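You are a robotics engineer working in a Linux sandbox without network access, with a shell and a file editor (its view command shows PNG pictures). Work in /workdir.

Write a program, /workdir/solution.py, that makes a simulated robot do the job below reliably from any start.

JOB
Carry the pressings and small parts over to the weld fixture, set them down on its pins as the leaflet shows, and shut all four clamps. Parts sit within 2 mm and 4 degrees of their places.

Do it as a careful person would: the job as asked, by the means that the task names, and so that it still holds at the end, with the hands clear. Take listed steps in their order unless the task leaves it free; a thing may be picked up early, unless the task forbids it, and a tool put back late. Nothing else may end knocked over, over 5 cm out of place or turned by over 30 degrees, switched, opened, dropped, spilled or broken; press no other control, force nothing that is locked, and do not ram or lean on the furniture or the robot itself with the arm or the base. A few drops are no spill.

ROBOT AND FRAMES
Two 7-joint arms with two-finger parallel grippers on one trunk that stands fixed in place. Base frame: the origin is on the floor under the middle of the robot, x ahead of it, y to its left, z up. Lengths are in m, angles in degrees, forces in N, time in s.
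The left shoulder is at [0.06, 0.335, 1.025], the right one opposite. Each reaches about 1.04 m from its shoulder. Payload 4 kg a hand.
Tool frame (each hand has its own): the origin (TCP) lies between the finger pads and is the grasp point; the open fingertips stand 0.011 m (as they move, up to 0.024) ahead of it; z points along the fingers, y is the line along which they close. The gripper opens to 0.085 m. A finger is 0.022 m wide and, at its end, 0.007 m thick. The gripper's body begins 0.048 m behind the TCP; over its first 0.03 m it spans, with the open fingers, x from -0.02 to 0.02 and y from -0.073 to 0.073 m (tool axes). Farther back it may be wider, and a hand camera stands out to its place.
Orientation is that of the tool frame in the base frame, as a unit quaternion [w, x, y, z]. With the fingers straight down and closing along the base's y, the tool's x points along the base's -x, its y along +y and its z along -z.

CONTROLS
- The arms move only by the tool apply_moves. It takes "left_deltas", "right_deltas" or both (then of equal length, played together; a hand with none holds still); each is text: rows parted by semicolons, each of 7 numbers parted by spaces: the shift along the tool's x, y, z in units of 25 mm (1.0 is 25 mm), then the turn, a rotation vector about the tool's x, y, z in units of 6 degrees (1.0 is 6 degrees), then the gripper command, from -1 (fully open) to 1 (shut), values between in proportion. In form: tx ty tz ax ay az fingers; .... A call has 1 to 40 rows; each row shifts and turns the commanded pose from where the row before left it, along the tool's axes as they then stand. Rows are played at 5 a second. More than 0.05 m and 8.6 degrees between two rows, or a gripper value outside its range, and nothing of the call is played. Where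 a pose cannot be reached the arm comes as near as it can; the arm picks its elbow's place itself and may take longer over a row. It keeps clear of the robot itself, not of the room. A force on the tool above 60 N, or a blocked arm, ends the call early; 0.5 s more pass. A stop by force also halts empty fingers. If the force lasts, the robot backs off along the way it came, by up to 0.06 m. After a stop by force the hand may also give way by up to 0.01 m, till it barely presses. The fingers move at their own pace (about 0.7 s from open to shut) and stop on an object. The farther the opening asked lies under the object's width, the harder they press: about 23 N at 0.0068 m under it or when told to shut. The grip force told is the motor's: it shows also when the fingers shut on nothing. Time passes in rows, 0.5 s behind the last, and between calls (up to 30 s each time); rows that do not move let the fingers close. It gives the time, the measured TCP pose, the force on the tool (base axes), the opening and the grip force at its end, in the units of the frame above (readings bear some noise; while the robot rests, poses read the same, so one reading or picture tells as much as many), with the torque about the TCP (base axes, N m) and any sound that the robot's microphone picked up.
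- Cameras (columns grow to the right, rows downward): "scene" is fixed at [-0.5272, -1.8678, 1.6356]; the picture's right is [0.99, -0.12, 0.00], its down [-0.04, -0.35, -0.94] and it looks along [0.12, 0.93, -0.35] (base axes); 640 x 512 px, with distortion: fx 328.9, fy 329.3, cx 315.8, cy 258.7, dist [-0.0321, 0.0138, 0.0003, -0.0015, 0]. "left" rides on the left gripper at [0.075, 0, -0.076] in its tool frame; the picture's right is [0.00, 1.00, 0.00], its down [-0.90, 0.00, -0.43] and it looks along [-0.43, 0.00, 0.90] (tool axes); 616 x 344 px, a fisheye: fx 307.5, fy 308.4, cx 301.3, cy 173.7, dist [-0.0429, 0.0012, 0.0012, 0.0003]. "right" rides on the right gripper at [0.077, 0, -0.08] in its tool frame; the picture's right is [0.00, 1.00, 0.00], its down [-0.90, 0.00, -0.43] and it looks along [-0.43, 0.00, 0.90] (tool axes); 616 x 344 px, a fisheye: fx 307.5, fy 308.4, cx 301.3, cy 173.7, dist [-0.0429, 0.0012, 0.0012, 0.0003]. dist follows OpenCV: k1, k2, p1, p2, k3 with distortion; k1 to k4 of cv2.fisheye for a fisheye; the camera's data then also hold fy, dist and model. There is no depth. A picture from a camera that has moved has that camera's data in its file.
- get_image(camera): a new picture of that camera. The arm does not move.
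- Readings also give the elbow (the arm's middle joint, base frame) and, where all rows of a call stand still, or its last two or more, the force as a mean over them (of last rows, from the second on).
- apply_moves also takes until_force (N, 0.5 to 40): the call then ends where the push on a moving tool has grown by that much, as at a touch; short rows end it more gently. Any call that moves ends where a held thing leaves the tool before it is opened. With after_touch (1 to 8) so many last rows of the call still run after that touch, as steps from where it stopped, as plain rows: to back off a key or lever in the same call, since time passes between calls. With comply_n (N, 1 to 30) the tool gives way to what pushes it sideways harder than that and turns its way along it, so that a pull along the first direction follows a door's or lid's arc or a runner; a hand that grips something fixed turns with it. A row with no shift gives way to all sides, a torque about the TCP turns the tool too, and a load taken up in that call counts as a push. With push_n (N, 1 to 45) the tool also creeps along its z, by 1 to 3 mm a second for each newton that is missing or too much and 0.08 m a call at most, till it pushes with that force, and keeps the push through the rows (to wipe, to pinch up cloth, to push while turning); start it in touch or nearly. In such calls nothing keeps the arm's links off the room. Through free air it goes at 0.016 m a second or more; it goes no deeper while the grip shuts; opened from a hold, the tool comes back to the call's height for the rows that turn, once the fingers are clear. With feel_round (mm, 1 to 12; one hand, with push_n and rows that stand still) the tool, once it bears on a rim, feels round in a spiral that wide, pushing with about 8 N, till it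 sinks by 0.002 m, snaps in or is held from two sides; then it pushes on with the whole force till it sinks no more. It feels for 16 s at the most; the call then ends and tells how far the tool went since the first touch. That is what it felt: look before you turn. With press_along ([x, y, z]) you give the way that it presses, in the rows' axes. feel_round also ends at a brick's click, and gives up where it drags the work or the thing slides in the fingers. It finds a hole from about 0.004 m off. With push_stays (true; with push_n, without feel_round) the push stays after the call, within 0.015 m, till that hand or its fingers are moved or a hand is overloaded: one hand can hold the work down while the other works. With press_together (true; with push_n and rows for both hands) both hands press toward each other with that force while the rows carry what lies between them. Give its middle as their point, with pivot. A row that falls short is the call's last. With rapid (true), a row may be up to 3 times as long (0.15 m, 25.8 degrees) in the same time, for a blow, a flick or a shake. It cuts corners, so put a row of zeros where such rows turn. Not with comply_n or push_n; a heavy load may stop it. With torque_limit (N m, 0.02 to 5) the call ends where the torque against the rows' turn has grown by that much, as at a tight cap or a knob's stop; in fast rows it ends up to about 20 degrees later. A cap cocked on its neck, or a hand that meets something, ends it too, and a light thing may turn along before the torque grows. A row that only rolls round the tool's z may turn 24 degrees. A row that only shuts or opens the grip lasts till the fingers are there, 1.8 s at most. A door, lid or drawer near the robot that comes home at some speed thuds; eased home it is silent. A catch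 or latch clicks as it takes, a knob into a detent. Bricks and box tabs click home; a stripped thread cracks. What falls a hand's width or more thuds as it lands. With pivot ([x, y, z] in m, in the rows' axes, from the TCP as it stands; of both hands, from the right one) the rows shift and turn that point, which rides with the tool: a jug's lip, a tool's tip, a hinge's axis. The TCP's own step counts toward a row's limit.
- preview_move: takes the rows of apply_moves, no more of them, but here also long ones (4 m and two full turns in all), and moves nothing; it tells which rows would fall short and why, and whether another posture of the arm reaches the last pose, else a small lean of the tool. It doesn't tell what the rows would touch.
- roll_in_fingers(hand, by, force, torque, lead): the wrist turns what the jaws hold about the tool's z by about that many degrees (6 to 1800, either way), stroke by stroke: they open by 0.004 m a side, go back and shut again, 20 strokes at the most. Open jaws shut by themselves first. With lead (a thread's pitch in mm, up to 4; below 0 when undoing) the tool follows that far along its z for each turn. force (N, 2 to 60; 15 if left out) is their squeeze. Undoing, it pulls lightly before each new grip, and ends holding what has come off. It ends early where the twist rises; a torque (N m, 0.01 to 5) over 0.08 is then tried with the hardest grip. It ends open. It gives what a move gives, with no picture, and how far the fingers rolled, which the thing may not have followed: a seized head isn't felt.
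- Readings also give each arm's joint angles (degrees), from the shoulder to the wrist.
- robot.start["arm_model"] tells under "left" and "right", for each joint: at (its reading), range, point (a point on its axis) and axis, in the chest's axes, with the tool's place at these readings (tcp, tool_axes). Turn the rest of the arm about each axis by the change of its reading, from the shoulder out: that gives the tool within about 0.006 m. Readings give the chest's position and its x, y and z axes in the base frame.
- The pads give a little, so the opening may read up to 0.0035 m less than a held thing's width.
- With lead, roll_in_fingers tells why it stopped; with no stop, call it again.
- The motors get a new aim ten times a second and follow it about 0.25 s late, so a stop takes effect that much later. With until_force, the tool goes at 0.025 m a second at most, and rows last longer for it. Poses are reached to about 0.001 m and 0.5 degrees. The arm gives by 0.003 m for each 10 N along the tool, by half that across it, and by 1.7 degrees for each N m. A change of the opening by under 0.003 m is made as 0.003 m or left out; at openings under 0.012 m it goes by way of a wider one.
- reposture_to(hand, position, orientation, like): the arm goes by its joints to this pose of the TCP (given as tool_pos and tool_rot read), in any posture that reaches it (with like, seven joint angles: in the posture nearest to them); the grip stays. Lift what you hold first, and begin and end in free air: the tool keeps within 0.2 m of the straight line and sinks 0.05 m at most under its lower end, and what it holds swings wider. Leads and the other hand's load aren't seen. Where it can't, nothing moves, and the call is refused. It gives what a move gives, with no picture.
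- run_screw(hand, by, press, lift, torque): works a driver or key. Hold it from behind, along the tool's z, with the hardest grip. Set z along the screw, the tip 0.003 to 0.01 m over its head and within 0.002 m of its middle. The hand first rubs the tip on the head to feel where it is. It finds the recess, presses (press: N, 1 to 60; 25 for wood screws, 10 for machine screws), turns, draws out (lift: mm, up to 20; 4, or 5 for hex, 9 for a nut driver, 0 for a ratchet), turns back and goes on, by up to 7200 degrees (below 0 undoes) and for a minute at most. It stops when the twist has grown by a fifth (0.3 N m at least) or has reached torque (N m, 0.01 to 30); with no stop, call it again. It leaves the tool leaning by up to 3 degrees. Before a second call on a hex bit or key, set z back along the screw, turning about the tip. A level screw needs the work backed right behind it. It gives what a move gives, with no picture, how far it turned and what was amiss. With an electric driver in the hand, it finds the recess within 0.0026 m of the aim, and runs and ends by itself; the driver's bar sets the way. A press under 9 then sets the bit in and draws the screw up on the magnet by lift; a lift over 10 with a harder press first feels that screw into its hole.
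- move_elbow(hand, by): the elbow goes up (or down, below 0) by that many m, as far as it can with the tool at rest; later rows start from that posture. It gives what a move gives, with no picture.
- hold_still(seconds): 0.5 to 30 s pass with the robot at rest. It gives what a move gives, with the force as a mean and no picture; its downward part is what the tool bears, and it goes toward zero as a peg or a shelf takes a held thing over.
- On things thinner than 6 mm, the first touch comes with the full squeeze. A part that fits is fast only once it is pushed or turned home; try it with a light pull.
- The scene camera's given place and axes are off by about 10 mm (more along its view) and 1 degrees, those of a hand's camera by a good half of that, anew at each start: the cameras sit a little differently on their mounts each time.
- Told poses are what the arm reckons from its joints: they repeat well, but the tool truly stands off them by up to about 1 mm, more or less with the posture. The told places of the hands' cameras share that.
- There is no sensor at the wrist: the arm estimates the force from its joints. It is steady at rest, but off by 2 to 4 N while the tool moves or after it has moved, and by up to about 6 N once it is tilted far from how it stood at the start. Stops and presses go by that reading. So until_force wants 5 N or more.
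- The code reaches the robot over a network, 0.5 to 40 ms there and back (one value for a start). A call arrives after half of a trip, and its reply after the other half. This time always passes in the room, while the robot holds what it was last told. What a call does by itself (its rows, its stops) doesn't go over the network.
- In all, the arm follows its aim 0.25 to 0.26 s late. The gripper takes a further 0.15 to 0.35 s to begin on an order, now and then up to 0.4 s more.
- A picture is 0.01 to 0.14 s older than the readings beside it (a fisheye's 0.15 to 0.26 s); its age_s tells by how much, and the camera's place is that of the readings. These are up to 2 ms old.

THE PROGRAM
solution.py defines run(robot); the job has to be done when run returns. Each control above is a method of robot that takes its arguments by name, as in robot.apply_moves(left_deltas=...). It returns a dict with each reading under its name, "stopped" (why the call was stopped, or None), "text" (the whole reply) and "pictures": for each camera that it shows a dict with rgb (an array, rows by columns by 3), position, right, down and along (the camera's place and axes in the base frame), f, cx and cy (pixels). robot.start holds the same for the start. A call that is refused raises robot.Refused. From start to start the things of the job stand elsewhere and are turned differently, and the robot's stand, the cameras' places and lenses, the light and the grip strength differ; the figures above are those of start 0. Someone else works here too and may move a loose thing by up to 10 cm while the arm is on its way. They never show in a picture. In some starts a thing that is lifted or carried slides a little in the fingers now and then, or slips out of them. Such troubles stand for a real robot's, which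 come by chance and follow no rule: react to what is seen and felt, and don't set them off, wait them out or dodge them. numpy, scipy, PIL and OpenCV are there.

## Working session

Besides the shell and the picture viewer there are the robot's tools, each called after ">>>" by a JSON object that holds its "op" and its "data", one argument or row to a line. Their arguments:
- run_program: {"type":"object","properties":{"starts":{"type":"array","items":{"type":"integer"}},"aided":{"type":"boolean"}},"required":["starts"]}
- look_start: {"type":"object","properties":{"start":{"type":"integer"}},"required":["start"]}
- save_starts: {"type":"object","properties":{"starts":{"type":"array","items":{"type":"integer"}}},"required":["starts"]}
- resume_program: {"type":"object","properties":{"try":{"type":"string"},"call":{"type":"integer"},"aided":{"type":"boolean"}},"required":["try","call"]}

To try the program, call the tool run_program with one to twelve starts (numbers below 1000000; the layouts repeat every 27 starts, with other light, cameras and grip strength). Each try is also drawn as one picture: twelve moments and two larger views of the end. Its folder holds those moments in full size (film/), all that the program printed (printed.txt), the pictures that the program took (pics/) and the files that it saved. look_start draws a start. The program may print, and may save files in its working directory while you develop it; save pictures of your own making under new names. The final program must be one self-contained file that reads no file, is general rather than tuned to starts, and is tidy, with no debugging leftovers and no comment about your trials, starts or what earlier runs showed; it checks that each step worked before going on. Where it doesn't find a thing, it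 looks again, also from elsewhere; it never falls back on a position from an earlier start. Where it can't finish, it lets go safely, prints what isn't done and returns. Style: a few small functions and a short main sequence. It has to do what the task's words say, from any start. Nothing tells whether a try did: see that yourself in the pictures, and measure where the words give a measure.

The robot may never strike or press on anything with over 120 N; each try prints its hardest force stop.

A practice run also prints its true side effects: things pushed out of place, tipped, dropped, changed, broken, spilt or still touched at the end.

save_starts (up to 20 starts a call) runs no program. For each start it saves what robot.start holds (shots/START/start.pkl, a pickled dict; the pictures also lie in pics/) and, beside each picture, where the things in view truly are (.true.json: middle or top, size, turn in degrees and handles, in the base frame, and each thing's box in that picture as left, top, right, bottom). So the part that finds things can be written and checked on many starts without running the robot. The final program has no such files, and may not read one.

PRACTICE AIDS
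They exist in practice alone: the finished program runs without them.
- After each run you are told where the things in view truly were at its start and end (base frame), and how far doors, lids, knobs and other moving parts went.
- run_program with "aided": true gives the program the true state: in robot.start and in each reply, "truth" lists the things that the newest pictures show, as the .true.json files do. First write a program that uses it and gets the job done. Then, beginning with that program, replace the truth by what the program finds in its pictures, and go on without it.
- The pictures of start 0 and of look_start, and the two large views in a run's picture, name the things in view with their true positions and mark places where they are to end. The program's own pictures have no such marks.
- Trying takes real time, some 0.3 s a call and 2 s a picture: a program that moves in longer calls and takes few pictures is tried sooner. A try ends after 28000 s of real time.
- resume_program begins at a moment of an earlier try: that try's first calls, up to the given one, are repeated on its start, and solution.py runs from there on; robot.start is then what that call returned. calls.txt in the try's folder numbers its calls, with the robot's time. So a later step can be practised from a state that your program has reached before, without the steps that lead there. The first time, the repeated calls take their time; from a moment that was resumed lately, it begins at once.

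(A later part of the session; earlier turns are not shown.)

```bash
cd /workdir && cat dev/mock.py; cat dev/lib.py; cat dev/t5.py dev/t9.py dev/exp_drop.py dev/inhand.py
```

```text
"""A crude kinematic stand-in for the robot, with a ray-cast picture: for testing the program's logic offline.
usage: mock.py start [fault ...]"""
import sys, os, pickle, glob, json
os.makedirs(f'/workdir/runs/mock{sys.argv[1]}', exist_ok=True); os.chdir(f'/workdir/runs/mock{sys.argv[1]}')
exec(open('/workdir/dev/lib.py').read()); exec(open('/workdir/dev/dbg.py').read())
S = int(sys.argv[1]); FAULTS = [f.split(':') for f in sys.argv[2:]]
start = pickle.load(open(f'/workdir/shots/{S}/start.pkl', 'rb')); F, TP = truth(S); K = {k.name: k for k in KINDS}
PIC = start['pictures']['left']; rng = np.random.default_rng(S)
u = np.stack(np.meshgrid(np.arange(616), np.arange(344)), -1); fl = (u - (PIC['cx'], PIC['cy'])) / (PIC['f'], PIC['fy']); be = an = np.linalg.norm(fl, axis=-1, keepdims=True) + 1e-9
for _ in range(6): an = be / np.polyval(np.r_[PIC['dist'][::-1], 1], an ** 2)
RAYS = np.concatenate([np.sin(an) * fl / be, np.cos(an)], -1).astype(np.float32)
COL = {'floor pressing': (60, 60, 62), 'cross member': (75, 75, 80), 'channel': (225, 225, 230), 'seat bracket': (225, 225, 230), 'crush tube': (200, 165, 70), 'weld nut': (200, 110, 60)}
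class Refused(Exception): pass
class Mock:
    Refused = Refused
    def __init__(s):
        s.tool = {h: tool_of(start, h) for h in ('left', 'right')}; s.w = {'left': 85., 'right': 85.}; s.clock = 0
        s.parts = [[K[k], P.copy(), None] for k, P in TP]; s.lev = dict.fromkeys(CLAMPS, 95.); s.holdlev = None; s.count = {}
        s.mount = {h: rng.normal(size=6) * [4, 4, 8, .4, .4, .4] for h in s.w}; s.start = s.readings()
    def readings(s):
        r = dict(clock=s.clock, stopped=None, text='')
        for h, T in s.tool.items():
            r.update({h + '_tool_pos': list(T[:3, 3] / 1000), h + '_tool_rot': list(np.roll(Rotation.from_matrix(T[:3, :3]).as_quat(), 1)), h + '_width': s.w[h] / 1000, h + '_contact_force': [0, 0, 0], h + '_joint angles': [0] * 7, h + '_elbow': [0, 0, 1.3]})
        return r
    def settle(s, p):
        kind, P = p[0], p[1]; L = inv(F) @ P
        for seat in kind.seats:
            if np.linalg.norm((L - seat)[:2, 3]) < 4 and L[2, 2] > .9: p[1] = F @ seat @ turn(z=heading(L[:3, 0])); return
        up = max((np.array(a, float) for a in [(0, 0, 1), (0, 0, -1), (1, 0, 0), (-1, 0, 0), (0, 1, 0), (0, -1, 0)]), key=lambda a: P[2, :3] @ a)
        if kind.name == 'crush tube' and abs(up[2]) < .5: up = P[2, :3] * (1, 1, 0); up /= np.linalg.norm(up)
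        w = P[:3, :3] @ up; ax = np.cross(w, (0, 0, 1)); c = put(P, kind.shape.corners.mean(0))
        P = shift(*c) @ turn(*np.degrees(ax * np.arcsin(min(1, np.linalg.norm(ax))) / (np.linalg.norm(ax) + 1e-9))) @ shift(*-c) @ P
        l = put(inv(F), c); z = 24 if len(kind.lies) > 3 and 320 < abs(l[1]) < 450 and abs(l[0]) < 90 else 0
        if -101 < l[0] < 91 and abs(l[1]) < 189: z = 44 if -50 < l[0] < 60 and abs(l[1]) < 140 and any(q[0].name == 'floor pressing' and q is not p and np.linalg.norm((q[1] - F)[:2, 3]) < 5 for q in s.parts) else 16
        p[1] = shift(z=BENCH + z - put(P, kind.shape.corners)[:, 2].min()) @ P
    def faults(s, h):
        for f in list(FAULTS):
            for p in s.parts:
                if f[1] not in p[0].name or f not in FAULTS: continue
                l = put(inv(F), p[1][:3, 3]); v = np.array([float(x) for x in f[2].split(',')] + [0] * 6)[:6]
                if f[0] == 'move' and p[2] is None and l[2] < 35 and np.linalg.norm(s.tool[h][:3, 3] - p[1][:3, 3]) < float(f[3]) and s.w[h] < 80:
                    p[1] = shift(*F[:3, :3] @ v[:3]) @ p[1] @ turn(*v[3:]); s.settle(p); FAULTS.remove(f); _say('FAULT', f)
                if f[0] in ('drop', 'slide') and p[2] is not None and (l[2] > 90 if f[3] == 'lift' else np.hypot(l[0], l[1]) < float(f[3])):
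                    c = p[0].shape.corners.mean(0); p[1] = shift(*F[:3, :3] @ v[:3]) @ p[1] @ shift(*c) @ turn(*v[3:]) @ shift(*-c); FAULTS.remove(f); _say('FAULT', f)
                    if f[0] == 'drop': p[2] = None; s.settle(p)
                    else: p[2] = (h, inv(s.tool[h]) @ p[1], p[2][2])
    def step(s, h, T, asked):
        s.tool[h] = T; s.clock += .2; held = [p for p in s.parts if p[2] and p[2][0] == h]
        for p in held:
            p[1] = T @ p[2][1]
            if asked > p[2][2] + 1: p[2] = None; s.settle(p)
        tip = put(T, (0, 0, 12))
        if s.holdlev and asked < 17: l = put(inv(F @ CLAMPS[s.holdlev]), tip); s.lev[s.holdlev] = np.clip(np.degrees(np.arctan2(-l[0], l[2])), 0, 95); s.w[h] = 17; return
        s.holdlev = None
        if not any(p[2] and p[2][0] == h for p in s.parts) and asked < s.w[h] - .5:
            for p in s.parts:
                q = put(inv(T) @ p[1], p[0].shape.skin); q = q[(abs(q[:, 0]) < 11) & (q[:, 2] < 23) & (q[:, 2] > -15) & (abs(q[:, 1]) < s.w[h] / 2)]
                if len(q) and np.ptp(q[:, 1]) > asked: p[2] = (h, shift(y=-(q[:, 1].max() + q[:, 1].min()) / 2) @ inv(T) @ p[1], np.ptp(q[:, 1]))
            for c, a in s.lev.items():
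                if asked < 17 and np.linalg.norm(put(F @ lever_pose(c, a), (0, 0, 70)) - tip) < 12: s.holdlev = c
        s.w[h] = max([asked] + [p[2][2] for p in s.parts if p[2] and p[2][0] == h]); s.faults(h)
    def apply_moves(s, left_deltas=None, right_deltas=None, **o):
        h = 'left' if left_deltas else 'right'; rows = np.array([r.split() for r in (left_deltas or right_deltas).split(';')], float); assert len(rows) <= 40
        for r in rows:
            assert np.linalg.norm(r[:3]) <= 2 and np.linalg.norm(r[3:6]) * 6 <= 8.6 and abs(r[6]) <= 1, r
            T = s.tool[h] @ nudge(r[:6] * (25, 25, 25, 6, 6, 6))
            if not 255 < Arm(None, h, start).stretch(T) < 735: _say('MOCK out of reach'); break
            s.step(h, T, (1 - r[6]) * 42.5)
        return s.readings()
    def reposture_to(s, hand, position, orientation, like):
        s.step(hand, tool_of({hand + '_tool_pos': position, hand + '_tool_rot': orientation}, hand), s.w[hand]); s.clock += 3; return s.readings()
    def hold_still(s, seconds): s.clock += seconds; return s.readings()
    def get_image(s, camera):
        told = s.tool[camera] @ CAMERA @ turn(z=90); cam = told @ nudge(s.mount[camera]); eye = cam[:3, 3]
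        R = RAYS @ cam[:3, :3].T.astype(np.float32); D = np.where(R[..., 2] < -.01, (BENCH - eye[2]) / np.minimum(R[..., 2], -.01), 1e4); im = np.full((344, 616, 3), 150.)
        v = View.__new__(View); v.focal, v.centre, v.dist = np.array([PIC['f'], PIC['fy']]), np.array([PIC['cx'], PIC['cy']]), np.array(PIC['dist'])
        items = [(x, F, (205, 200, 210) if k == 0 else (170, 80, 40) if 1 <= (k - 1) % 14 + 1 <= 3 and k < 29 else (110, 110, 105), None) for k, x in enumerate(FIXTURE.solids)] + [(x, F, (90, 110, 110), None) for x in RACKS.solids]
        items += [(x, F @ lever_pose(c, a), (200, 35, 30) if k == 0 else (190, 190, 190), None) for c, a in s.lev.items() for k, x in enumerate(LEVER.solids)]
        items += [(x, p[1], COL[p[0].name], p[0]) for p in s.parts for x in p[0].shape.solids]
        half, tip = s.w[camera] / 2, fingertip(s.w[camera]); items += [(box(11, (g * half, g * (half + 7)), (tip - 38, tip)), s.tool[camera], (30, 30, 30), None) for g in SIDES]
        for x, P, col, kind in items:
            loc = put(inv(cam) @ P, np.vstack([x.points] + [x.edges[:, 0] * t + x.edges[:, 1] * (1 - t) for t in (.25, .5, .75)])); px = v.pixels(loc)
            a, b = np.clip(px.min(0) - 4, 0, (616, 344)).astype(int), np.clip(px.max(0) + 5, 0, (616, 344)).astype(int)
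            if (b <= a).any() or (loc[:, 2] < -30).all(): continue
            w = slice(a[1], b[1]), slice(a[0], b[0]); r = R[w] @ P[:3, :3]; e = put(inv(P), eye); den = r @ x.planes[:, :3].T; t = -(x.planes[:, :3] @ e + x.planes[:, 3]) / np.where(abs(den) < 1e-9, 1e-9, den)
            ent = np.where(den < 0, t, -1e9); k = ent.argmax(-1); t0 = ent.max(-1); hit = (t0 < np.where(den >= 0, t, 1e9).min(-1)) & (t0 > 0) & (t0 < D[w])
            n = x.planes[:, :3] @ P[:3, :3].T; c = (.6 + .4 * n @ (.3, .2, .93))[k][..., None] * np.array(col)
            if kind:
                q = e + r * t0[..., None]
                for y, rad in {'floor pressing': [(70, 4.7), (-70, 4.7), (0, 8.7)], 'channel': [(70, 4.9), (-70, 4.9)], 'cross member': [(70, 4.8), (-70, 4.8), (25, 7.8), (-25, 7.8)]}.get(kind.name, [(0, 5.2)]): c[np.hypot(q[..., 0], q[..., 1] - y) < rad] = 15
            D[w][hit] = t0[hit]; im[w][hit] = c[hit]
        rgb = np.clip(cv2.GaussianBlur(im, (0, 0), .7) + rng.normal(size=im.shape) * 1.5, 0, 255).astype(np.uint8)
        return {'pictures': {camera: dict(PIC, rgb=rgb, position=list(told[:3, 3] / 1000), right=list(told[:3, 0]), down=list(told[:3, 1]), along=list(told[:3, 2]))}}
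m = Mock(); run(m)
bad = [(p[0].name, _loc(p[1])) for p in m.parts if not any(np.linalg.norm((inv(F) @ p[1] - x)[:3, 3]) < 2 and abs(wrap(heading((inv(F) @ p[1])[:3, 0]), p[0].period)) < max(4, 8 * (p[0].period == 15)) for x in p[0].seats)]
print('MOCK', S, 'clock %.0f' % m.clock, 'bad', bad, 'levers', np.round(list(m.lev.values())), 'unused faults', FAULTS)
"""loads the src pieces into one namespace, for offline work"""
import glob, pickle, json, sys, os
sys.path.insert(0,'/workdir/dev')
from mont import mont
for f in sorted(glob.glob('/workdir/src/*.py')): exec(compile(open(f).read(), f, 'exec'))
def tool_of(read, h):
    T = shift(*np.array(read[h + '_tool_pos']) * 1000); q = read[h + '_tool_rot']
    T[:3, :3] = Rotation.from_quat([*q[1:], q[0]]).as_matrix(); return T
def unpickle(path):
    out = []
    with open(path, 'rb') as f:
        while True:
            try: x = pickle.load(f)
            except EOFError: return out
            out += x if isinstance(x, list) else [x]
def load_views(run, mounts=None):
    shots = unpickle(f'/workdir/runs/{run}/shots.pkl'); out = []
    mounts = mounts or {p['cam']: p['mount'] for p in shots}
    for p in shots:
        if p['rgb'].ndim < 3: p['rgb'] = cv2.imdecode(p['rgb'], 1)
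        v = View(p, mounts[p['cam']], tool_of(p['read'], p['cam']), p['read'][p['cam'] + '_width'] * 1000)
        v.truth = p.get('truth'); v.cam = p['cam']; v.tag = p['tag']; v.read = p['read']; v.state = p.get('state'); v.number = len(out); out.append(v)
    return out
def draw(view, items, sc=2, crop=None, covers=(), size=None):
    im = cv2.resize(np.ascontiguousarray(view.rgb[..., ::-1]), None, fx=sc, fy=sc, interpolation=cv2.INTER_CUBIC)
    for k, (shape, pose) in enumerate(items):
        i = shape.outline(put(inv(pose), view.pose[:3, 3])); P = put(pose, shape.points[i])
        if len(P): P = P[view.shows(P, covers)]
        for u in (view.project(P) + .5) * sc - .5:
            cv2.circle(im, tuple((u * 16).astype(int)), 14, [(0, 255, 0), (255, 0, 255), (255, 255, 0)][k % 3], -1, cv2.LINE_AA, 4)
    if crop is not None:
        u, v = ((view.project(np.array(crop[0], float)) + .5) * sc).astype(int); s = int(crop[1] * sc)
        u = np.clip(u, 0, im.shape[1]); v = np.clip(v, 0, im.shape[0])
        im = np.pad(im, ((s, s), (s, s), (0, 0)))[v:v + 2 * s, u:u + 2 * s]
    return im

def truth(s):
    th = {}
    for f in glob.glob(f'/workdir/shots/{s % 27}/pics/*.true.json'):
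        for t in json.load(open(f))['things']: th[(t['name'], tuple(t['centre']))] = t
    L = {t['name']: np.array(t['pivot']) * 1000 for t in th.values() if 'lever' in t['name']}
    a, b = L['left front clamp lever'], L['right front clamp lever']
    yaw = round((heading(a - b) - 90) / 45) * 45
    F = shift(*((a + b) / 2)[:2], 740) @ turn(z=yaw) @ shift(x=79)
    parts = []
    for t in th.values():
        k = {'black cross member': 'cross member', 'black floor pressing': 'floor pressing', 'coppered weld nut': 'weld nut', 'gold crush tube': 'crush tube', 'silver reinforcement channel': 'channel', 'silver seat bracket': 'seat bracket'}.get(t['name'])
        if k: parts.append((k, shift(*np.array(t['centre']) * 1000) @ turn(z=t['yaw'] + 90) @ shift(x=-6.1 * (k == 'floor pressing'), z=-t['size'][2] * 500)))
    return F, parts
def start_views(s):
    d = pickle.load(open(f'/workdir/shots/{s}/start.pkl', 'rb'))
    return [View(d['pictures'][h], np.zeros(6), tool_of(d, h), 85.) for h in ('left', 'right')]
import time
np.set_printoptions(precision=2, suppress=True, linewidth=200)
def calibrated(run, s):
    mounts={'left':np.zeros(6),'right':np.zeros(6)}
    V=load_views(run,mounts); FT,parts=truth(s); Fs=[]
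    for h in ('left','right'):
        W=[v for v in V if v.cam==h and v.tag=='cal']
        if not W: continue
        F0=Ground(W,warm_patches,FT,(40,40),2,270).search(paint_template,np.arange(-5,5.1,1),1,40)[0][1]
        T,q=fit(FIXTURE,F0,W,[8,8,0,0,0,2],reaches=(14,12,10,8,6,5,4,3,2,2),mount_slack=[6,6,10,.7,.7,.7]); Fs.append(T)
    return V,Fs[0],parts
def ortho(V,F,half=(350,650),cell=1.,z=0,x0=50):
    g=np.stack(np.meshgrid(np.arange(half[0],-half[0],-cell)+x0,np.arange(half[1],-half[1],-cell),indexing='ij'),-1)
    P=put(F,np.dstack([g,np.full(g.shape[:2],z)])); best=np.zeros(g.shape[:2]); im=np.zeros(g.shape[:2]+(3,),np.uint8)
    for v in V:
        px=v.project(P); s=v.pose[:3,3]-P; w=(s[...,2]/(s**2).sum(2))*v.sample(px,v.clear); m=w>best; best[m]=w[m]; im[m]=v.sample(px,v.rgb)[m][:,::-1]
    for x in range(-300,401,100): cv2.putText(im,f'-{x}-',(int(half[1]/cell),int((half[0]+x0-x)/cell)+4),0,.4,(0,0,255))
    for y in range(-600,601,100): cv2.putText(im,f'|{y}',(int((half[1]-y)/cell),int((half[0]+x0-150)/cell)),0,.4,(255,0,0))
    return im

class FakeRobot:
    start = pickle.load(open('/workdir/shots/0/start.pkl', 'rb'))
def bench_at(view):
    b = Bench(FakeRobot); st = view.state; b.fixture = st['fixture']; b.levers = dict(st['levers'])
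    for p, (n, pose, seat) in zip(b.parts, st['parts']): p.pose, p.seat = pose, seat
    return b
def show(run, numbers, out='/tmp/m.png', cols=3, sc=1):
    V = load_views(run); fits = unpickle(f'/workdir/runs/{run}/fits.pkl'); ims = []
    for n in numbers:
        last = {}
        for f in fits:
            if f[2][0] == n and (f[0] not in last or not f[5] < last[f[0]][5]): last[f[0]] = f
        im = draw(V[n], [(globals()[f[0]], f[4]) for f in last.values() if f[0] != 'FIXTURE' or len(last) == 1], sc)
        cv2.putText(im, f'{n} {V[n].tag} ' + ' '.join('%s %.2f' % (f[0], f[5]) for f in last.values()), (4, 14), 0, .45, (0, 255, 255)); ims.append(im)
    mont(ims, out, cols)
exec(open('/workdir/dev/lib.py').read())
def tl(p): return 180-tilt_of(p)
def layout(s):
    F,parts=truth(s); b=Bench(FakeRobot); b.fixture=F
    spots=[put(F,(x,y,10)) for x,y in SPOTS]; b.arms=[arm for arm in b.arms if any(b.nearest_arm(spot) is arm for spot in spots)]
    for k,P in parts:
        if s==11 and k=='floor pressing': P=P@shift(z=19)@turn(x=-10.4)@shift(z=-19+(759-P[2,3]))
        next(p for p in b.parts if p.kind.name==k and p.pose is None).pose=P
    return b
_pm=plan_move; COSTS=[]
def plan_move(*a):
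    r=_pm(*a); COSTS.append(r[0]); return r
def dry(b,say=print,limit=0):
    F=b.fixture; worst=0
    for kind in KINDS:
        mine=sorted([p for p in b.parts if p.kind is kind],key=lambda p:-(inv(F)@p.pose)[1,3])
        for k,p in enumerate(mine):
            for n in range(4):
                t=time.time(); COSTS.clear(); pl,seat=choose_plan(b,p,k); loc=(inv(F)@p.pose)[:2,3].round()
                if pl is None: say('   %-15s'%kind.name,loc,'NO PLAN',round(time.time()-t,1)); break
                lo=pl.lower[0]@inv(pl.hold)
                if COSTS[0]>limit or n: say('   %-15s'%kind.name,loc,'cost',np.round(COSTS,1),pl.arm.name,'w',pl.grip.width,'tilt %.0f'%tl(pl.hold),'tw %.0f %.0f'%(pl.arm.twist(pl.lift[0]),pl.arm.twist(pl.lower[0])),'drop %.0f roll %.0f/%.0f'%(lo[2,3]-pl.goal[2,3],tilt_of(pl.lift[0]@inv(pl.hold)),tilt_of(lo)),
                 'out',(pl.approach[1]-pl.approach[0])[:3,3].round().any()*1,(pl.lift[1]-pl.lift[0])[:3,3].round().any()*1,'t %.1f'%(time.time()-t),'' if seat is not None else ('STAGE',(inv(F)@pl.goal)[:2,3].round()))
                p.pose=pl.goal
                if seat is not None: break
            p.pose=F@kind.seats[k]; p.seat=k
    for c in CLAMPS:
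        pl=plan_clamp(b.room(c),b.arms,F@CLAMPS[c],95); b.levers[c]=0
        if pl is None: say('   NO CLAMP PLAN',c)
if __name__=='__main__':
    for s in map(int,sys.argv[1:]):
        b=layout(s); print('start',s,b.fixture[:2,3].round(),round(heading(b.fixture[:3,0])),flush=True); dry(b,limit=13)
"""search for dropped parts in the 014 pictures"""
exec(open('/workdir/dev/lib.py').read())
_K = {'black cross member': 'cross member', 'black floor pressing': 'floor pressing', 'coppered weld nut': 'weld nut', 'gold crush tube': 'crush tube', 'silver reinforcement channel': 'channel', 'silver seat bracket': 'seat bracket'}
FOUND=.3
def things(v): return (v.truth['things'] if isinstance(v.truth,dict) else v.truth) or []
for run in sys.argv[1:]:
    V=load_views(run)
    for k,v in enumerate(V[:-10]):
        if k<12 or not (v.tag.startswith('look_at') and V[k-1].tag.startswith('pick_up')): continue
        b=bench_at(v); prev=bench_at(V[k-1]); i=[n for n,(p,q) in enumerate(zip(b.parts,prev.parts)) if p.pose is None and q.pose is not None][0]; part=b.parts[i]
        W=[w for w in V[k:k+2] if w.tag.startswith('look_at')]
        T=[t for t in things(W[-1])+things(W[0]) if _K.get(t['name'])==part.kind.name]
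        if not any(p.pose is None and p is not part and p.kind is part.kind for p in b.parts): T=[t for t in T if not any(p.pose is not None and p.kind is part.kind and np.linalg.norm(p.pose[:2,3]-np.array(t['centre'][:2])*1000)<5 for p in b.parts)]
        t0=time.time(); b.search(W,[part]); L=[n for n,l in enumerate(part.kind.lies) if l is part.lie][0]
        c=None if part.pose is None else put(part.pose,(part.lie.shape.corners.min(0)+part.lie.shape.corners.max(0))/2)
        t=min(T,key=lambda t:np.linalg.norm(np.array(t['centre'])*1000-(c if c is not None else 0))) if T else None
        print(run[9:],k,part.kind.name.split()[-1],'lie',L,np.array(part.merit),'true tilt',t and t['tilt'],'err',None if c is None or t is None else (c-np.array(t['centre'])*1000).round(),'at',t and put(inv(b.fixture),np.array(t['centre'])*1000).round(),'%.0fs'%(time.time()-t0),flush=True)


def see_in_hand(part, plan, view):
    return inv(plan.lift[0]) @ plan.start


def run(robot):
    bench = Bench(robot); bench.explore()
    rng = np.random.default_rng(int(abs(bench.fixture[1, 3]) * 1000))
    for part in bench.parts[::-1]:
        if part.pose is None: continue
        cost, plan = plan_move(bench.room(part), bench.arms, part.kind, part.pose, [bench.fixture @ s for s in part.kind.seats])
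        plan = plan and close_in(bench, part, plan)
        held = plan and pick_up(part, plan)
        if held is None:
            _say('NOT PICKED', part.kind.name); continue
        arm = plan.arm
        angle = rng.uniform(-1, 1) * (8 if len(part.kind.lies) > 1 else 15 if part.kind.name == 'channel' else 30)
        side = rng.uniform(-1, 1) * (5 if len(part.kind.lies) > 1 else 20)
        goal = shift(z=-40) @ arm.aim @ turn(y=angle) @ turn(x=side)
        if arm.reaches(goal, 10): arm.go(goal)
        else: angle = side = 0
        arm.grip(85.); arm.go(plan.lift[3])
        _say('DROP', part.kind.name, 'from', _loc(plan.start), 'angles %.0f %.0f' % (angle, side))
        part.pose = plan.start; part.lose()
        for swing in (-40, 40): bench.look_at(np.r_[part.last_seen[:2], BENCH + 10], swing=swing, least_tilt=35)
    spots = [put(bench.fixture, (x, y, 10)) for x, y in SPOTS]
    for spot in spots: bench.look_at(spot)
    arm = bench.nearest_arm(spots[-1])
    r = robot.apply_moves(**arm.rows(path_through([arm.aim, shift(x=500, z=300) @ arm.aim], 30)))
    print(r['text'][:3000]); print([k for k in r])
exec(open('/workdir/dev/lib.py').read())
_K = {'black cross member': 'CROSS', 'black floor pressing': 'FLOOR', 'coppered weld nut': 'NUT', 'gold crush tube': 'TUBE', 'silver reinforcement channel': 'CHANNEL', 'silver seat bracket': 'BRACKET'}
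def mid(n):
    c=globals()[n].corners; return (c.min(0)+c.max(0))/2
for run in sys.argv[1:]:
    shots=unpickle(f'/workdir/runs/{run}/shots.pkl'); fits=unpickle(f'/workdir/runs/{run}/fits.pkl'); print('==',run)
    done=set()
    for f in fits:
        if not f[1].startswith('see_in_hand') or f[2][0] in done: continue
        n=f[2][0]; done.add(n); p=shots[n]; T=tool_of(p['read'],p['cam'])
        th=p['truth']['things'] if isinstance(p['truth'],dict) else p['truth']
        c=[t for t in th if _K.get(t['name'])==f[0]]
        if not c: print(n,'none'); continue
        t=min(c,key=lambda t:np.linalg.norm(np.array(t['centre'])*1000-T[:3,3])); tc=np.array(t['centre'])*1000
        R=turn(z=heading(T[:3,1])-90)[:3,:3]
        e0=R.T@(tc-put(f[3],mid(f[0]))); e1=R.T@(tc-put(f[4],mid(f[0])))
        print('%3d %-8s %-8s true-unslid'%(n,f[0],f[1].split('<')[1]),e0.round(1),'true-fit',e1.round(1),'q %.2f'%f[5],'tilt true %s prior %.1f fit %.1f'%(t.get('tilt'),tilt_of(f[3]),tilt_of(f[4])),'dyaw %.1f'%wrap(t['yaw']+90-heading(f[4][:3,0]),{'NUT':60,'TUBE':1}.get(f[0],180)))
```

```bash
cd /workdir && for r in 013_start10 013_start11 013_start16 013_start18 013_start24 013_start6 011_start2 011_start7; do echo "== $r"; grep -E "PLAN|move grip<pick_up" runs/$r/trace.txt | sed -E 's/.*PLAN ([a-z]+ ?[a-z]*) .* w ([0-9.]+) tilt ([0-9]+).*/\1 \2 t\3/; s/.*move grip.* w ([0-9.]+) .*/-> \1;/' | tr '\n' ' '; echo; grep ">>>" runs/$r/trace.txt; done; python3 dev/inhand.py 013_start16 | head -24
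```

```text
== 013_start10
floor pressing 2 t44 -> 1.6; channel 31 t36 -> 30.8; crush tube 17.3 t20 -> 17.2; crush tube 17.3 t20 -> 17.2; cross member 44 t20 -> 43.6; [264.7  516] PLAN seat bracket [-74.  308.   -0.4] yaw 33.7 tilt 0.0 cost inf seat bracket 48 t20 -> 49.6; seat bracket 40 t28 seat bracket 40 t36 -> 0.0; seat bracket 40 t28 -> 0.0; seat bracket 40 t36 -> 0.0; seat bracket 40 t28 -> 0.0; seat bracket 40 t28 seat bracket 40 t28 -> 0.0; seat bracket 40 t36 -> 0.0; seat bracket 40 t36 -> 0.0; seat bracket 40 t28 -> 0.0; seat bracket 40 t28 -> 0.0; seat bracket 40 t28 -> 0.0; seat bracket 40 t36 -> 0.0; seat bracket 40 t28 -> 0.0; seat bracket 40 t28 -> 0.0; 
>>> Stopped, as a seat bracket could not be set down. Not done: seat bracket, seat bracket, weld nut, weld nut, left front clamp, right front clamp, left end clamp, right end clamp.
== 013_start11
floor pressing 2 t36 -> 1.7; channel 31 t20 -> 30.7; crush tube 17.3 t20 -> 18.2; crush tube 17.3 t20 -> 17.2; cross member 44 t20 -> 43.6; seat bracket 48 t20 -> 49.5; seat bracket 48 t10 -> 49.5; weld nut 22 t57 -> 19.1; weld nut 22 t20 -> 22.1; 
>>> Stopped, as the right end clamp could not be shut. Not done: .
== 013_start16
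floor pressing 2 t20 -> 2.3; channel 31 t10 -> 30.4; channel 31 t10 channel 31 t10 -> 30.4; crush tube 17.3 t20 -> 17.3; crush tube 17.3 t20 -> 17.3; cross member 44 t20 -> 43.6; seat bracket 40 t10 -> 40.0; seat bracket 48 t10 -> 49.7; weld nut 22 t20 -> 21.2; weld nut 22 t64 -> 19.3; 
== 013_start18
floor pressing 2 t44 -> 1.6; channel 31 t36 -> 30.8; crush tube 17.3 t20 -> 17.6; crush tube 17.3 t28 crush tube 17.3 t20 -> 18.0; cross member 44 t20 -> 43.6; [286.8  545] PLAN seat bracket [ 52.9 264.2   0.3] yaw -103.5 tilt 0.0 cost inf seat bracket 48 t10 -> 49.2; seat bracket 48 t44 -> 49.6; [378.3  769] PLAN seat bracket [  23.5 -261.5    0.3] yaw 96.1 tilt 0.0 cost inf seat bracket 48 t50 -> 49.6; seat bracket 48 t10 -> 49.6; weld nut 22 t20 -> 19.2; weld nut 22 t20 -> 21.2; 
== 013_start24
floor pressing 2 t44 -> 2.0; channel 31 t36 -> 30.9; channel 31 t36 -> 30.9; channel 31 t36 -> 30.9; crush tube 17.3 t20 -> 17.7; crush tube 17.3 t28 -> 17.7; cross member 44 t20 -> 43.5; seat bracket 48 t28 -> 49.6; [431.1  956] PLAN seat bracket [  57.6 -244.    -0.4] yaw 53.9 tilt 0.0 cost inf seat bracket 40 t64 -> 40.1; seat bracket 48 t10 -> 49.6; seat bracket 48 t10 -> 50.0; weld nut 22 t20 -> 19.0; weld nut 22 t20 -> 21.8; weld nut 22 t20 -> 19.0; 
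== 013_start6
floor pressing 2 t44 -> 1.8; channel 31 t36 -> 30.8; channel 31 t20 -> 30.8; crush tube 17.3 t20 -> 17.8; crush tube 17.3 t20 -> 17.1; cross member 44 t20 -> 43.7; seat bracket 40 t50 seat bracket 40 t50 -> 39.9; seat bracket 40 t20 -> 39.9; seat bracket 40 t20 -> 39.9; weld nut 22 t20 -> 22.0; weld nut 22 t20 -> 19.2; 
== 011_start2
floor pressing 2 t44 -> 1.7; channel 31 t36 -> 30.7; crush tube 17.3 t20 -> 17.1; crush tube 17.3 t28 -> 17.7; cross member 44 t20 -> 43.5; seat bracket 40 t20 -> 40.0; seat bracket 48 t10 -> 49.6; weld nut 18.5 t20 -> 22.0; weld nut 18.5 t20 -> 22.0; 
>>>    in hand at seat (0.9666154504920468, 1.2471991306107384, 1.8884023147843345)
>>>    seated (0.9476705288887725, -0.6937567390457389, 2.2317534608529908) 0.7699841819950705
>>>    in hand at seat (2.030293076650733, 57.045935520936496, 1.1385250737927028)
>>>    seated (0.9966311542165543, -1.5610860211153295, 3.090651062537342) 0.8402147967313993
>>>    in hand at seat (3.690430250466826, 4.915211786286704, 5.046280824662969)
>>>    seated (0.9298605397381265, -2.845103631004008, 1.717120571202454) 0.7428646841514588
>>>    in hand at seat (0.20009596857495987, -1.6422784379793711, 0.5290892762706961)
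>>>    seated (1.0718907343789157, 8.659718220164336, 1.1884687342635505) 0.7480235374012739
>>>    in hand at seat (1.6461684450287704, 0.010685654864801108, 2.984652444585054)
>>>    seated (1.343677819080417, 0.7645977059161169, 1.5655640574890795) 0.33691745611919927
>>>    in hand at seat (3.3111064941933024, 10.974504526318356, 5.287059591648186)
>>>    seated (1.4815128224613239, 2.1897434147026615, 3.2022006155248692) 0.9499237049664889
>>>    in hand at seat (0.6267180548048522, -0.9144801259481028, 0.6421350630910336)
>>>    seated (2.0539334630100305, -3.422672037926418, 5.635056721221597) 0.7649934450150169
>>>    in hand at seat (0.44379954252303816, 0.344344938475615, 0.09745595174770244)
>>>    seated (1.0297819407059994, 2.2557492622321433, 2.345520136853918) 0.811873001549351
>>>    in hand at seat (0.9447263775716661, 4.242113334191572, 1.645480871621965)
>>>    seated (0.8665549487632298, 3.6599309194095895, 0.7515433906052128) 0.857440598544487
>>>    lever before 85.14156118944922
>>>    lever after -1.1623374219045062
>>>    lever before 85.3372948949184
>>>    lever after -1.0828916106627497
>>>    lever before 83.62825788949577
>>>    lever after -1.5402047461091894
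>>>    lever before 76.60696271271291
>>>    lever after -0.7817497678102073
== 011_start7
floor pressing 2 t44 -> 1.5; channel 31 t20 -> 30.8; crush tube 17.3 t20 -> 17.2; crush tube 17.3 t20 -> 18.0; cross member 44 t20 -> 43.5; seat bracket 40 t20 -> 0.0; seat bracket 40 t20 -> 39.9; seat bracket 40 t44 -> 39.9; weld nut 18.5 t57 -> 21.9; weld nut 18.5 t57 -> 21.9; weld nut 18.5 t20 -> 21.9; 
>>>    in hand at seat (0.643591804674969, 3.3226917936655127, 4.72119761555827)
>>>    seated (1.0833703682102913, -1.76324785589793, 0.31426944632742787) 0.9200385380238565
>>>    in hand at seat (4.862781071564449, 1.1434833056250682, 2.891771446966426)
>>>    seated (1.4425300856802878, -2.2589430140276363, 1.5103257389668432) 0.8504122800096368
>>>    in hand at seat (3.645282838327021, -6.301959300283443, 11.953556602363584)
>>>    seated (0.6334667674479451, 0.2842570563428808, 1.3175818165083257) 0.6991818272577167
>>>    in hand at seat (4.647228071235533, 2.5201728352678856, 9.357262481070396)
>>>    seated (0.42039667472070774, 1.0634555739896996, 0.9540432756474673) 0.8302351261663301
>>>    in hand at seat (2.381132246014021, 0.3278607683308792, 3.2775923729768977)
>>>    seated (0.8196660976209698, 2.4898155025679216, 1.8585680355210827) 0.4344977320109177
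>>>    in hand at seat (0.984578353805874, 15.39927605005687, 6.385204051803192)
>>>    seated (1.2340719843985326, 2.2140958515195734, 3.3014633953866475) 0.8645795729643424
>>>    in hand at seat (0.4706666652805067, 15.122568051098597, 4.88941261468863)
>>>    seated (0.6249883203149514, 2.7237728399018124, 2.759631092153199) 0.8139166602074545
>>>    in hand at seat (0.6025404704944083, 0.9903103033382195, 2.1965660505115205)
>>>    seated (1.2386212871522981, 5.094834952029146, 1.3403949284321537) 0.8281598148790457
>>>    in hand at seat (0.3888988201537573, 0.26721207101525124, 0.7630064343000664)
>>>    seated (1.2996338389942965, 3.0427269086771958, 0.7013629903737285) 0.8534840345068613
>>>    lever before 84.77740475419566
>>>    lever after -0.9388158538735067
>>>    lever before 84.74217233054267
>>>    lever after -1.0612487978805598
>>>    lever before 83.50665786736695
>>>    lever after -0.7927125156815831
>>>    lever before 95.0
>>>    lever after -1.4154114651525993
== 013_start16
 16 FLOOR    pick_up  true-unslid [-1.  -0.2 -6.5] true-fit [-0.8  1.5 -4.9] q 0.23 tilt true 12 prior 5.9 fit 5.9 dyaw -0.1
 17 FLOOR    lower    true-unslid [-1.5  0.6 -5.6] true-fit [-1.5  2.8 -1.3] q 0.20 tilt true 7 prior 0.9 fit 1.2 dyaw 0.0
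 18 FLOOR    lower    true-unslid [-1.1  0.1 -6.4] true-fit [-1.1  1.3 -4.9] q 0.26 tilt true 7 prior 0.8 fit 0.4 dyaw 0.5
 26 CHANNEL  pick_up  true-unslid [-2.3  0.2  0.1] true-fit [-1.3 -1.   4.1] q 0.25 tilt true 0 prior 0.1 fit 0.8 dyaw -0.5
 27 CHANNEL  lower    true-unslid [-1.9  0.2  0.7] true-fit [-0.9 -0.2  1. ] q 0.44 tilt true 1 prior 0.8 fit 0.2 dyaw -0.1
 28 CHANNEL  lower    true-unslid [-1.9  0.1  0.1] true-fit [-2.  -0.7  4.1] q 0.29 tilt true 1 prior 0.5 fit 1.5 dyaw -0.1
 29 CHANNEL  lower    true-unslid [-1.8  0.1  0.4] true-fit [-0.4 -0.4  0.4] q 0.48 tilt true 2 prior 2.1 fit 1.8 dyaw -0.1
 33 TUBE     pick_up  true-unslid [-0.1  0.6 -0.2] true-fit [ 0.1  0.5 -0.3] q 1.00 tilt true 0 prior 0.4 fit 0.4 dyaw -0.2
 34 TUBE     lower    true-unslid [-0.1 -0.1  0.4] true-fit [0.3 0.3 0.6] q 0.55 tilt true 1 prior 0.2 fit 0.2 dyaw -0.2
 35 TUBE     lower    true-unslid [-0.3  0.   0.3] true-fit [-0.1  0.1  0.4] q 0.70 tilt true 1 prior 0.2 fit 0.3 dyaw -0.2
 39 TUBE     pick_up  true-unslid [-0.2  0.4  0.2] true-fit [-0.5  0.3 -0. ] q 1.00 tilt true 0 prior 0.2 fit 0.2 dyaw 0.3
 40 TUBE     lower    true-unslid [ 0.5  0.1 -0.5] true-fit [-0.3  0.4 -1. ] q 0.54 tilt true 2 prior 0.3 fit 0.2 dyaw -0.2
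 41 TUBE     lower    true-unslid [ 1.   0.1 -0.3] true-fit [ 0.5  0.4 -0.8] q 0.65 tilt true 2 prior 0.4 fit 0.4 dyaw 0.5
 45 CROSS    pick_up  true-unslid [-0.4 -0.1 -4.4] true-fit [-0.2  0.2 -1. ] q 0.31 tilt true 8 prior 0.4 fit 2.4 dyaw 0.3
 46 CROSS    lower    true-unslid [ 0.  -0.6 -4.6] true-fit [-1.  -1.1  0.9] q 0.34 tilt true 8 prior 0.9 fit 1.9 dyaw -0.2
 47 CROSS    lower    true-unslid [-0.7 -0.5 -4.8] true-fit [-1.2 -1.1  0.1] q 0.38 tilt true 6 prior 3.0 fit 0.7 dyaw -0.1
 51 BRACKET  pick_up  true-unslid [-1.4  0.3  0.5] true-fit [-0.7  0.5 -1.2] q 0.41 tilt true 0 prior 0.1 fit 0.7 dyaw -0.2
 52 BRACKET  lower    true-unslid [-0.9  0.5  0.6] true-fit [-0.5  0.6 -1.1] q 0.51 tilt true 1 prior 0.7 fit 0.1 dyaw 0.6
 53 BRACKET  lower    true-unslid [-0.5  0.1  0.5] true-fit [-0.5  0.3 -0.9] q 0.48 tilt true 1 prior 0.8 fit 0.6 dyaw 0.2
 57 BRACKET  pick_up  true-unslid [-0.6  0.   0.5] true-fit [-0.3  0.5  0.2] q 0.67 tilt true 0 prior 0.4 fit 0.4 dyaw 0.6
 58 BRACKET  lower    true-unslid [-1.2 -0.4  0.2] true-fit [-1.1 -0.6 -0.2] q 0.56 tilt true 0 prior 0.6 fit 0.5 dyaw 0.7
 59 BRACKET  lower    true-unslid [-0.7 -0.3 -0.1] true-fit [-0.7 -0.6 -0.6] q 0.60 tilt true 0 prior 0.6 fit 0.5 dyaw 0.7
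 63 NUT      pick_up  true-unslid [-1.3  0.2 -0.1] true-fit [-0.5  0.5  0.1] q 0.71 tilt true 0 prior 0.2 fit 0.2 dyaw 8.4
```

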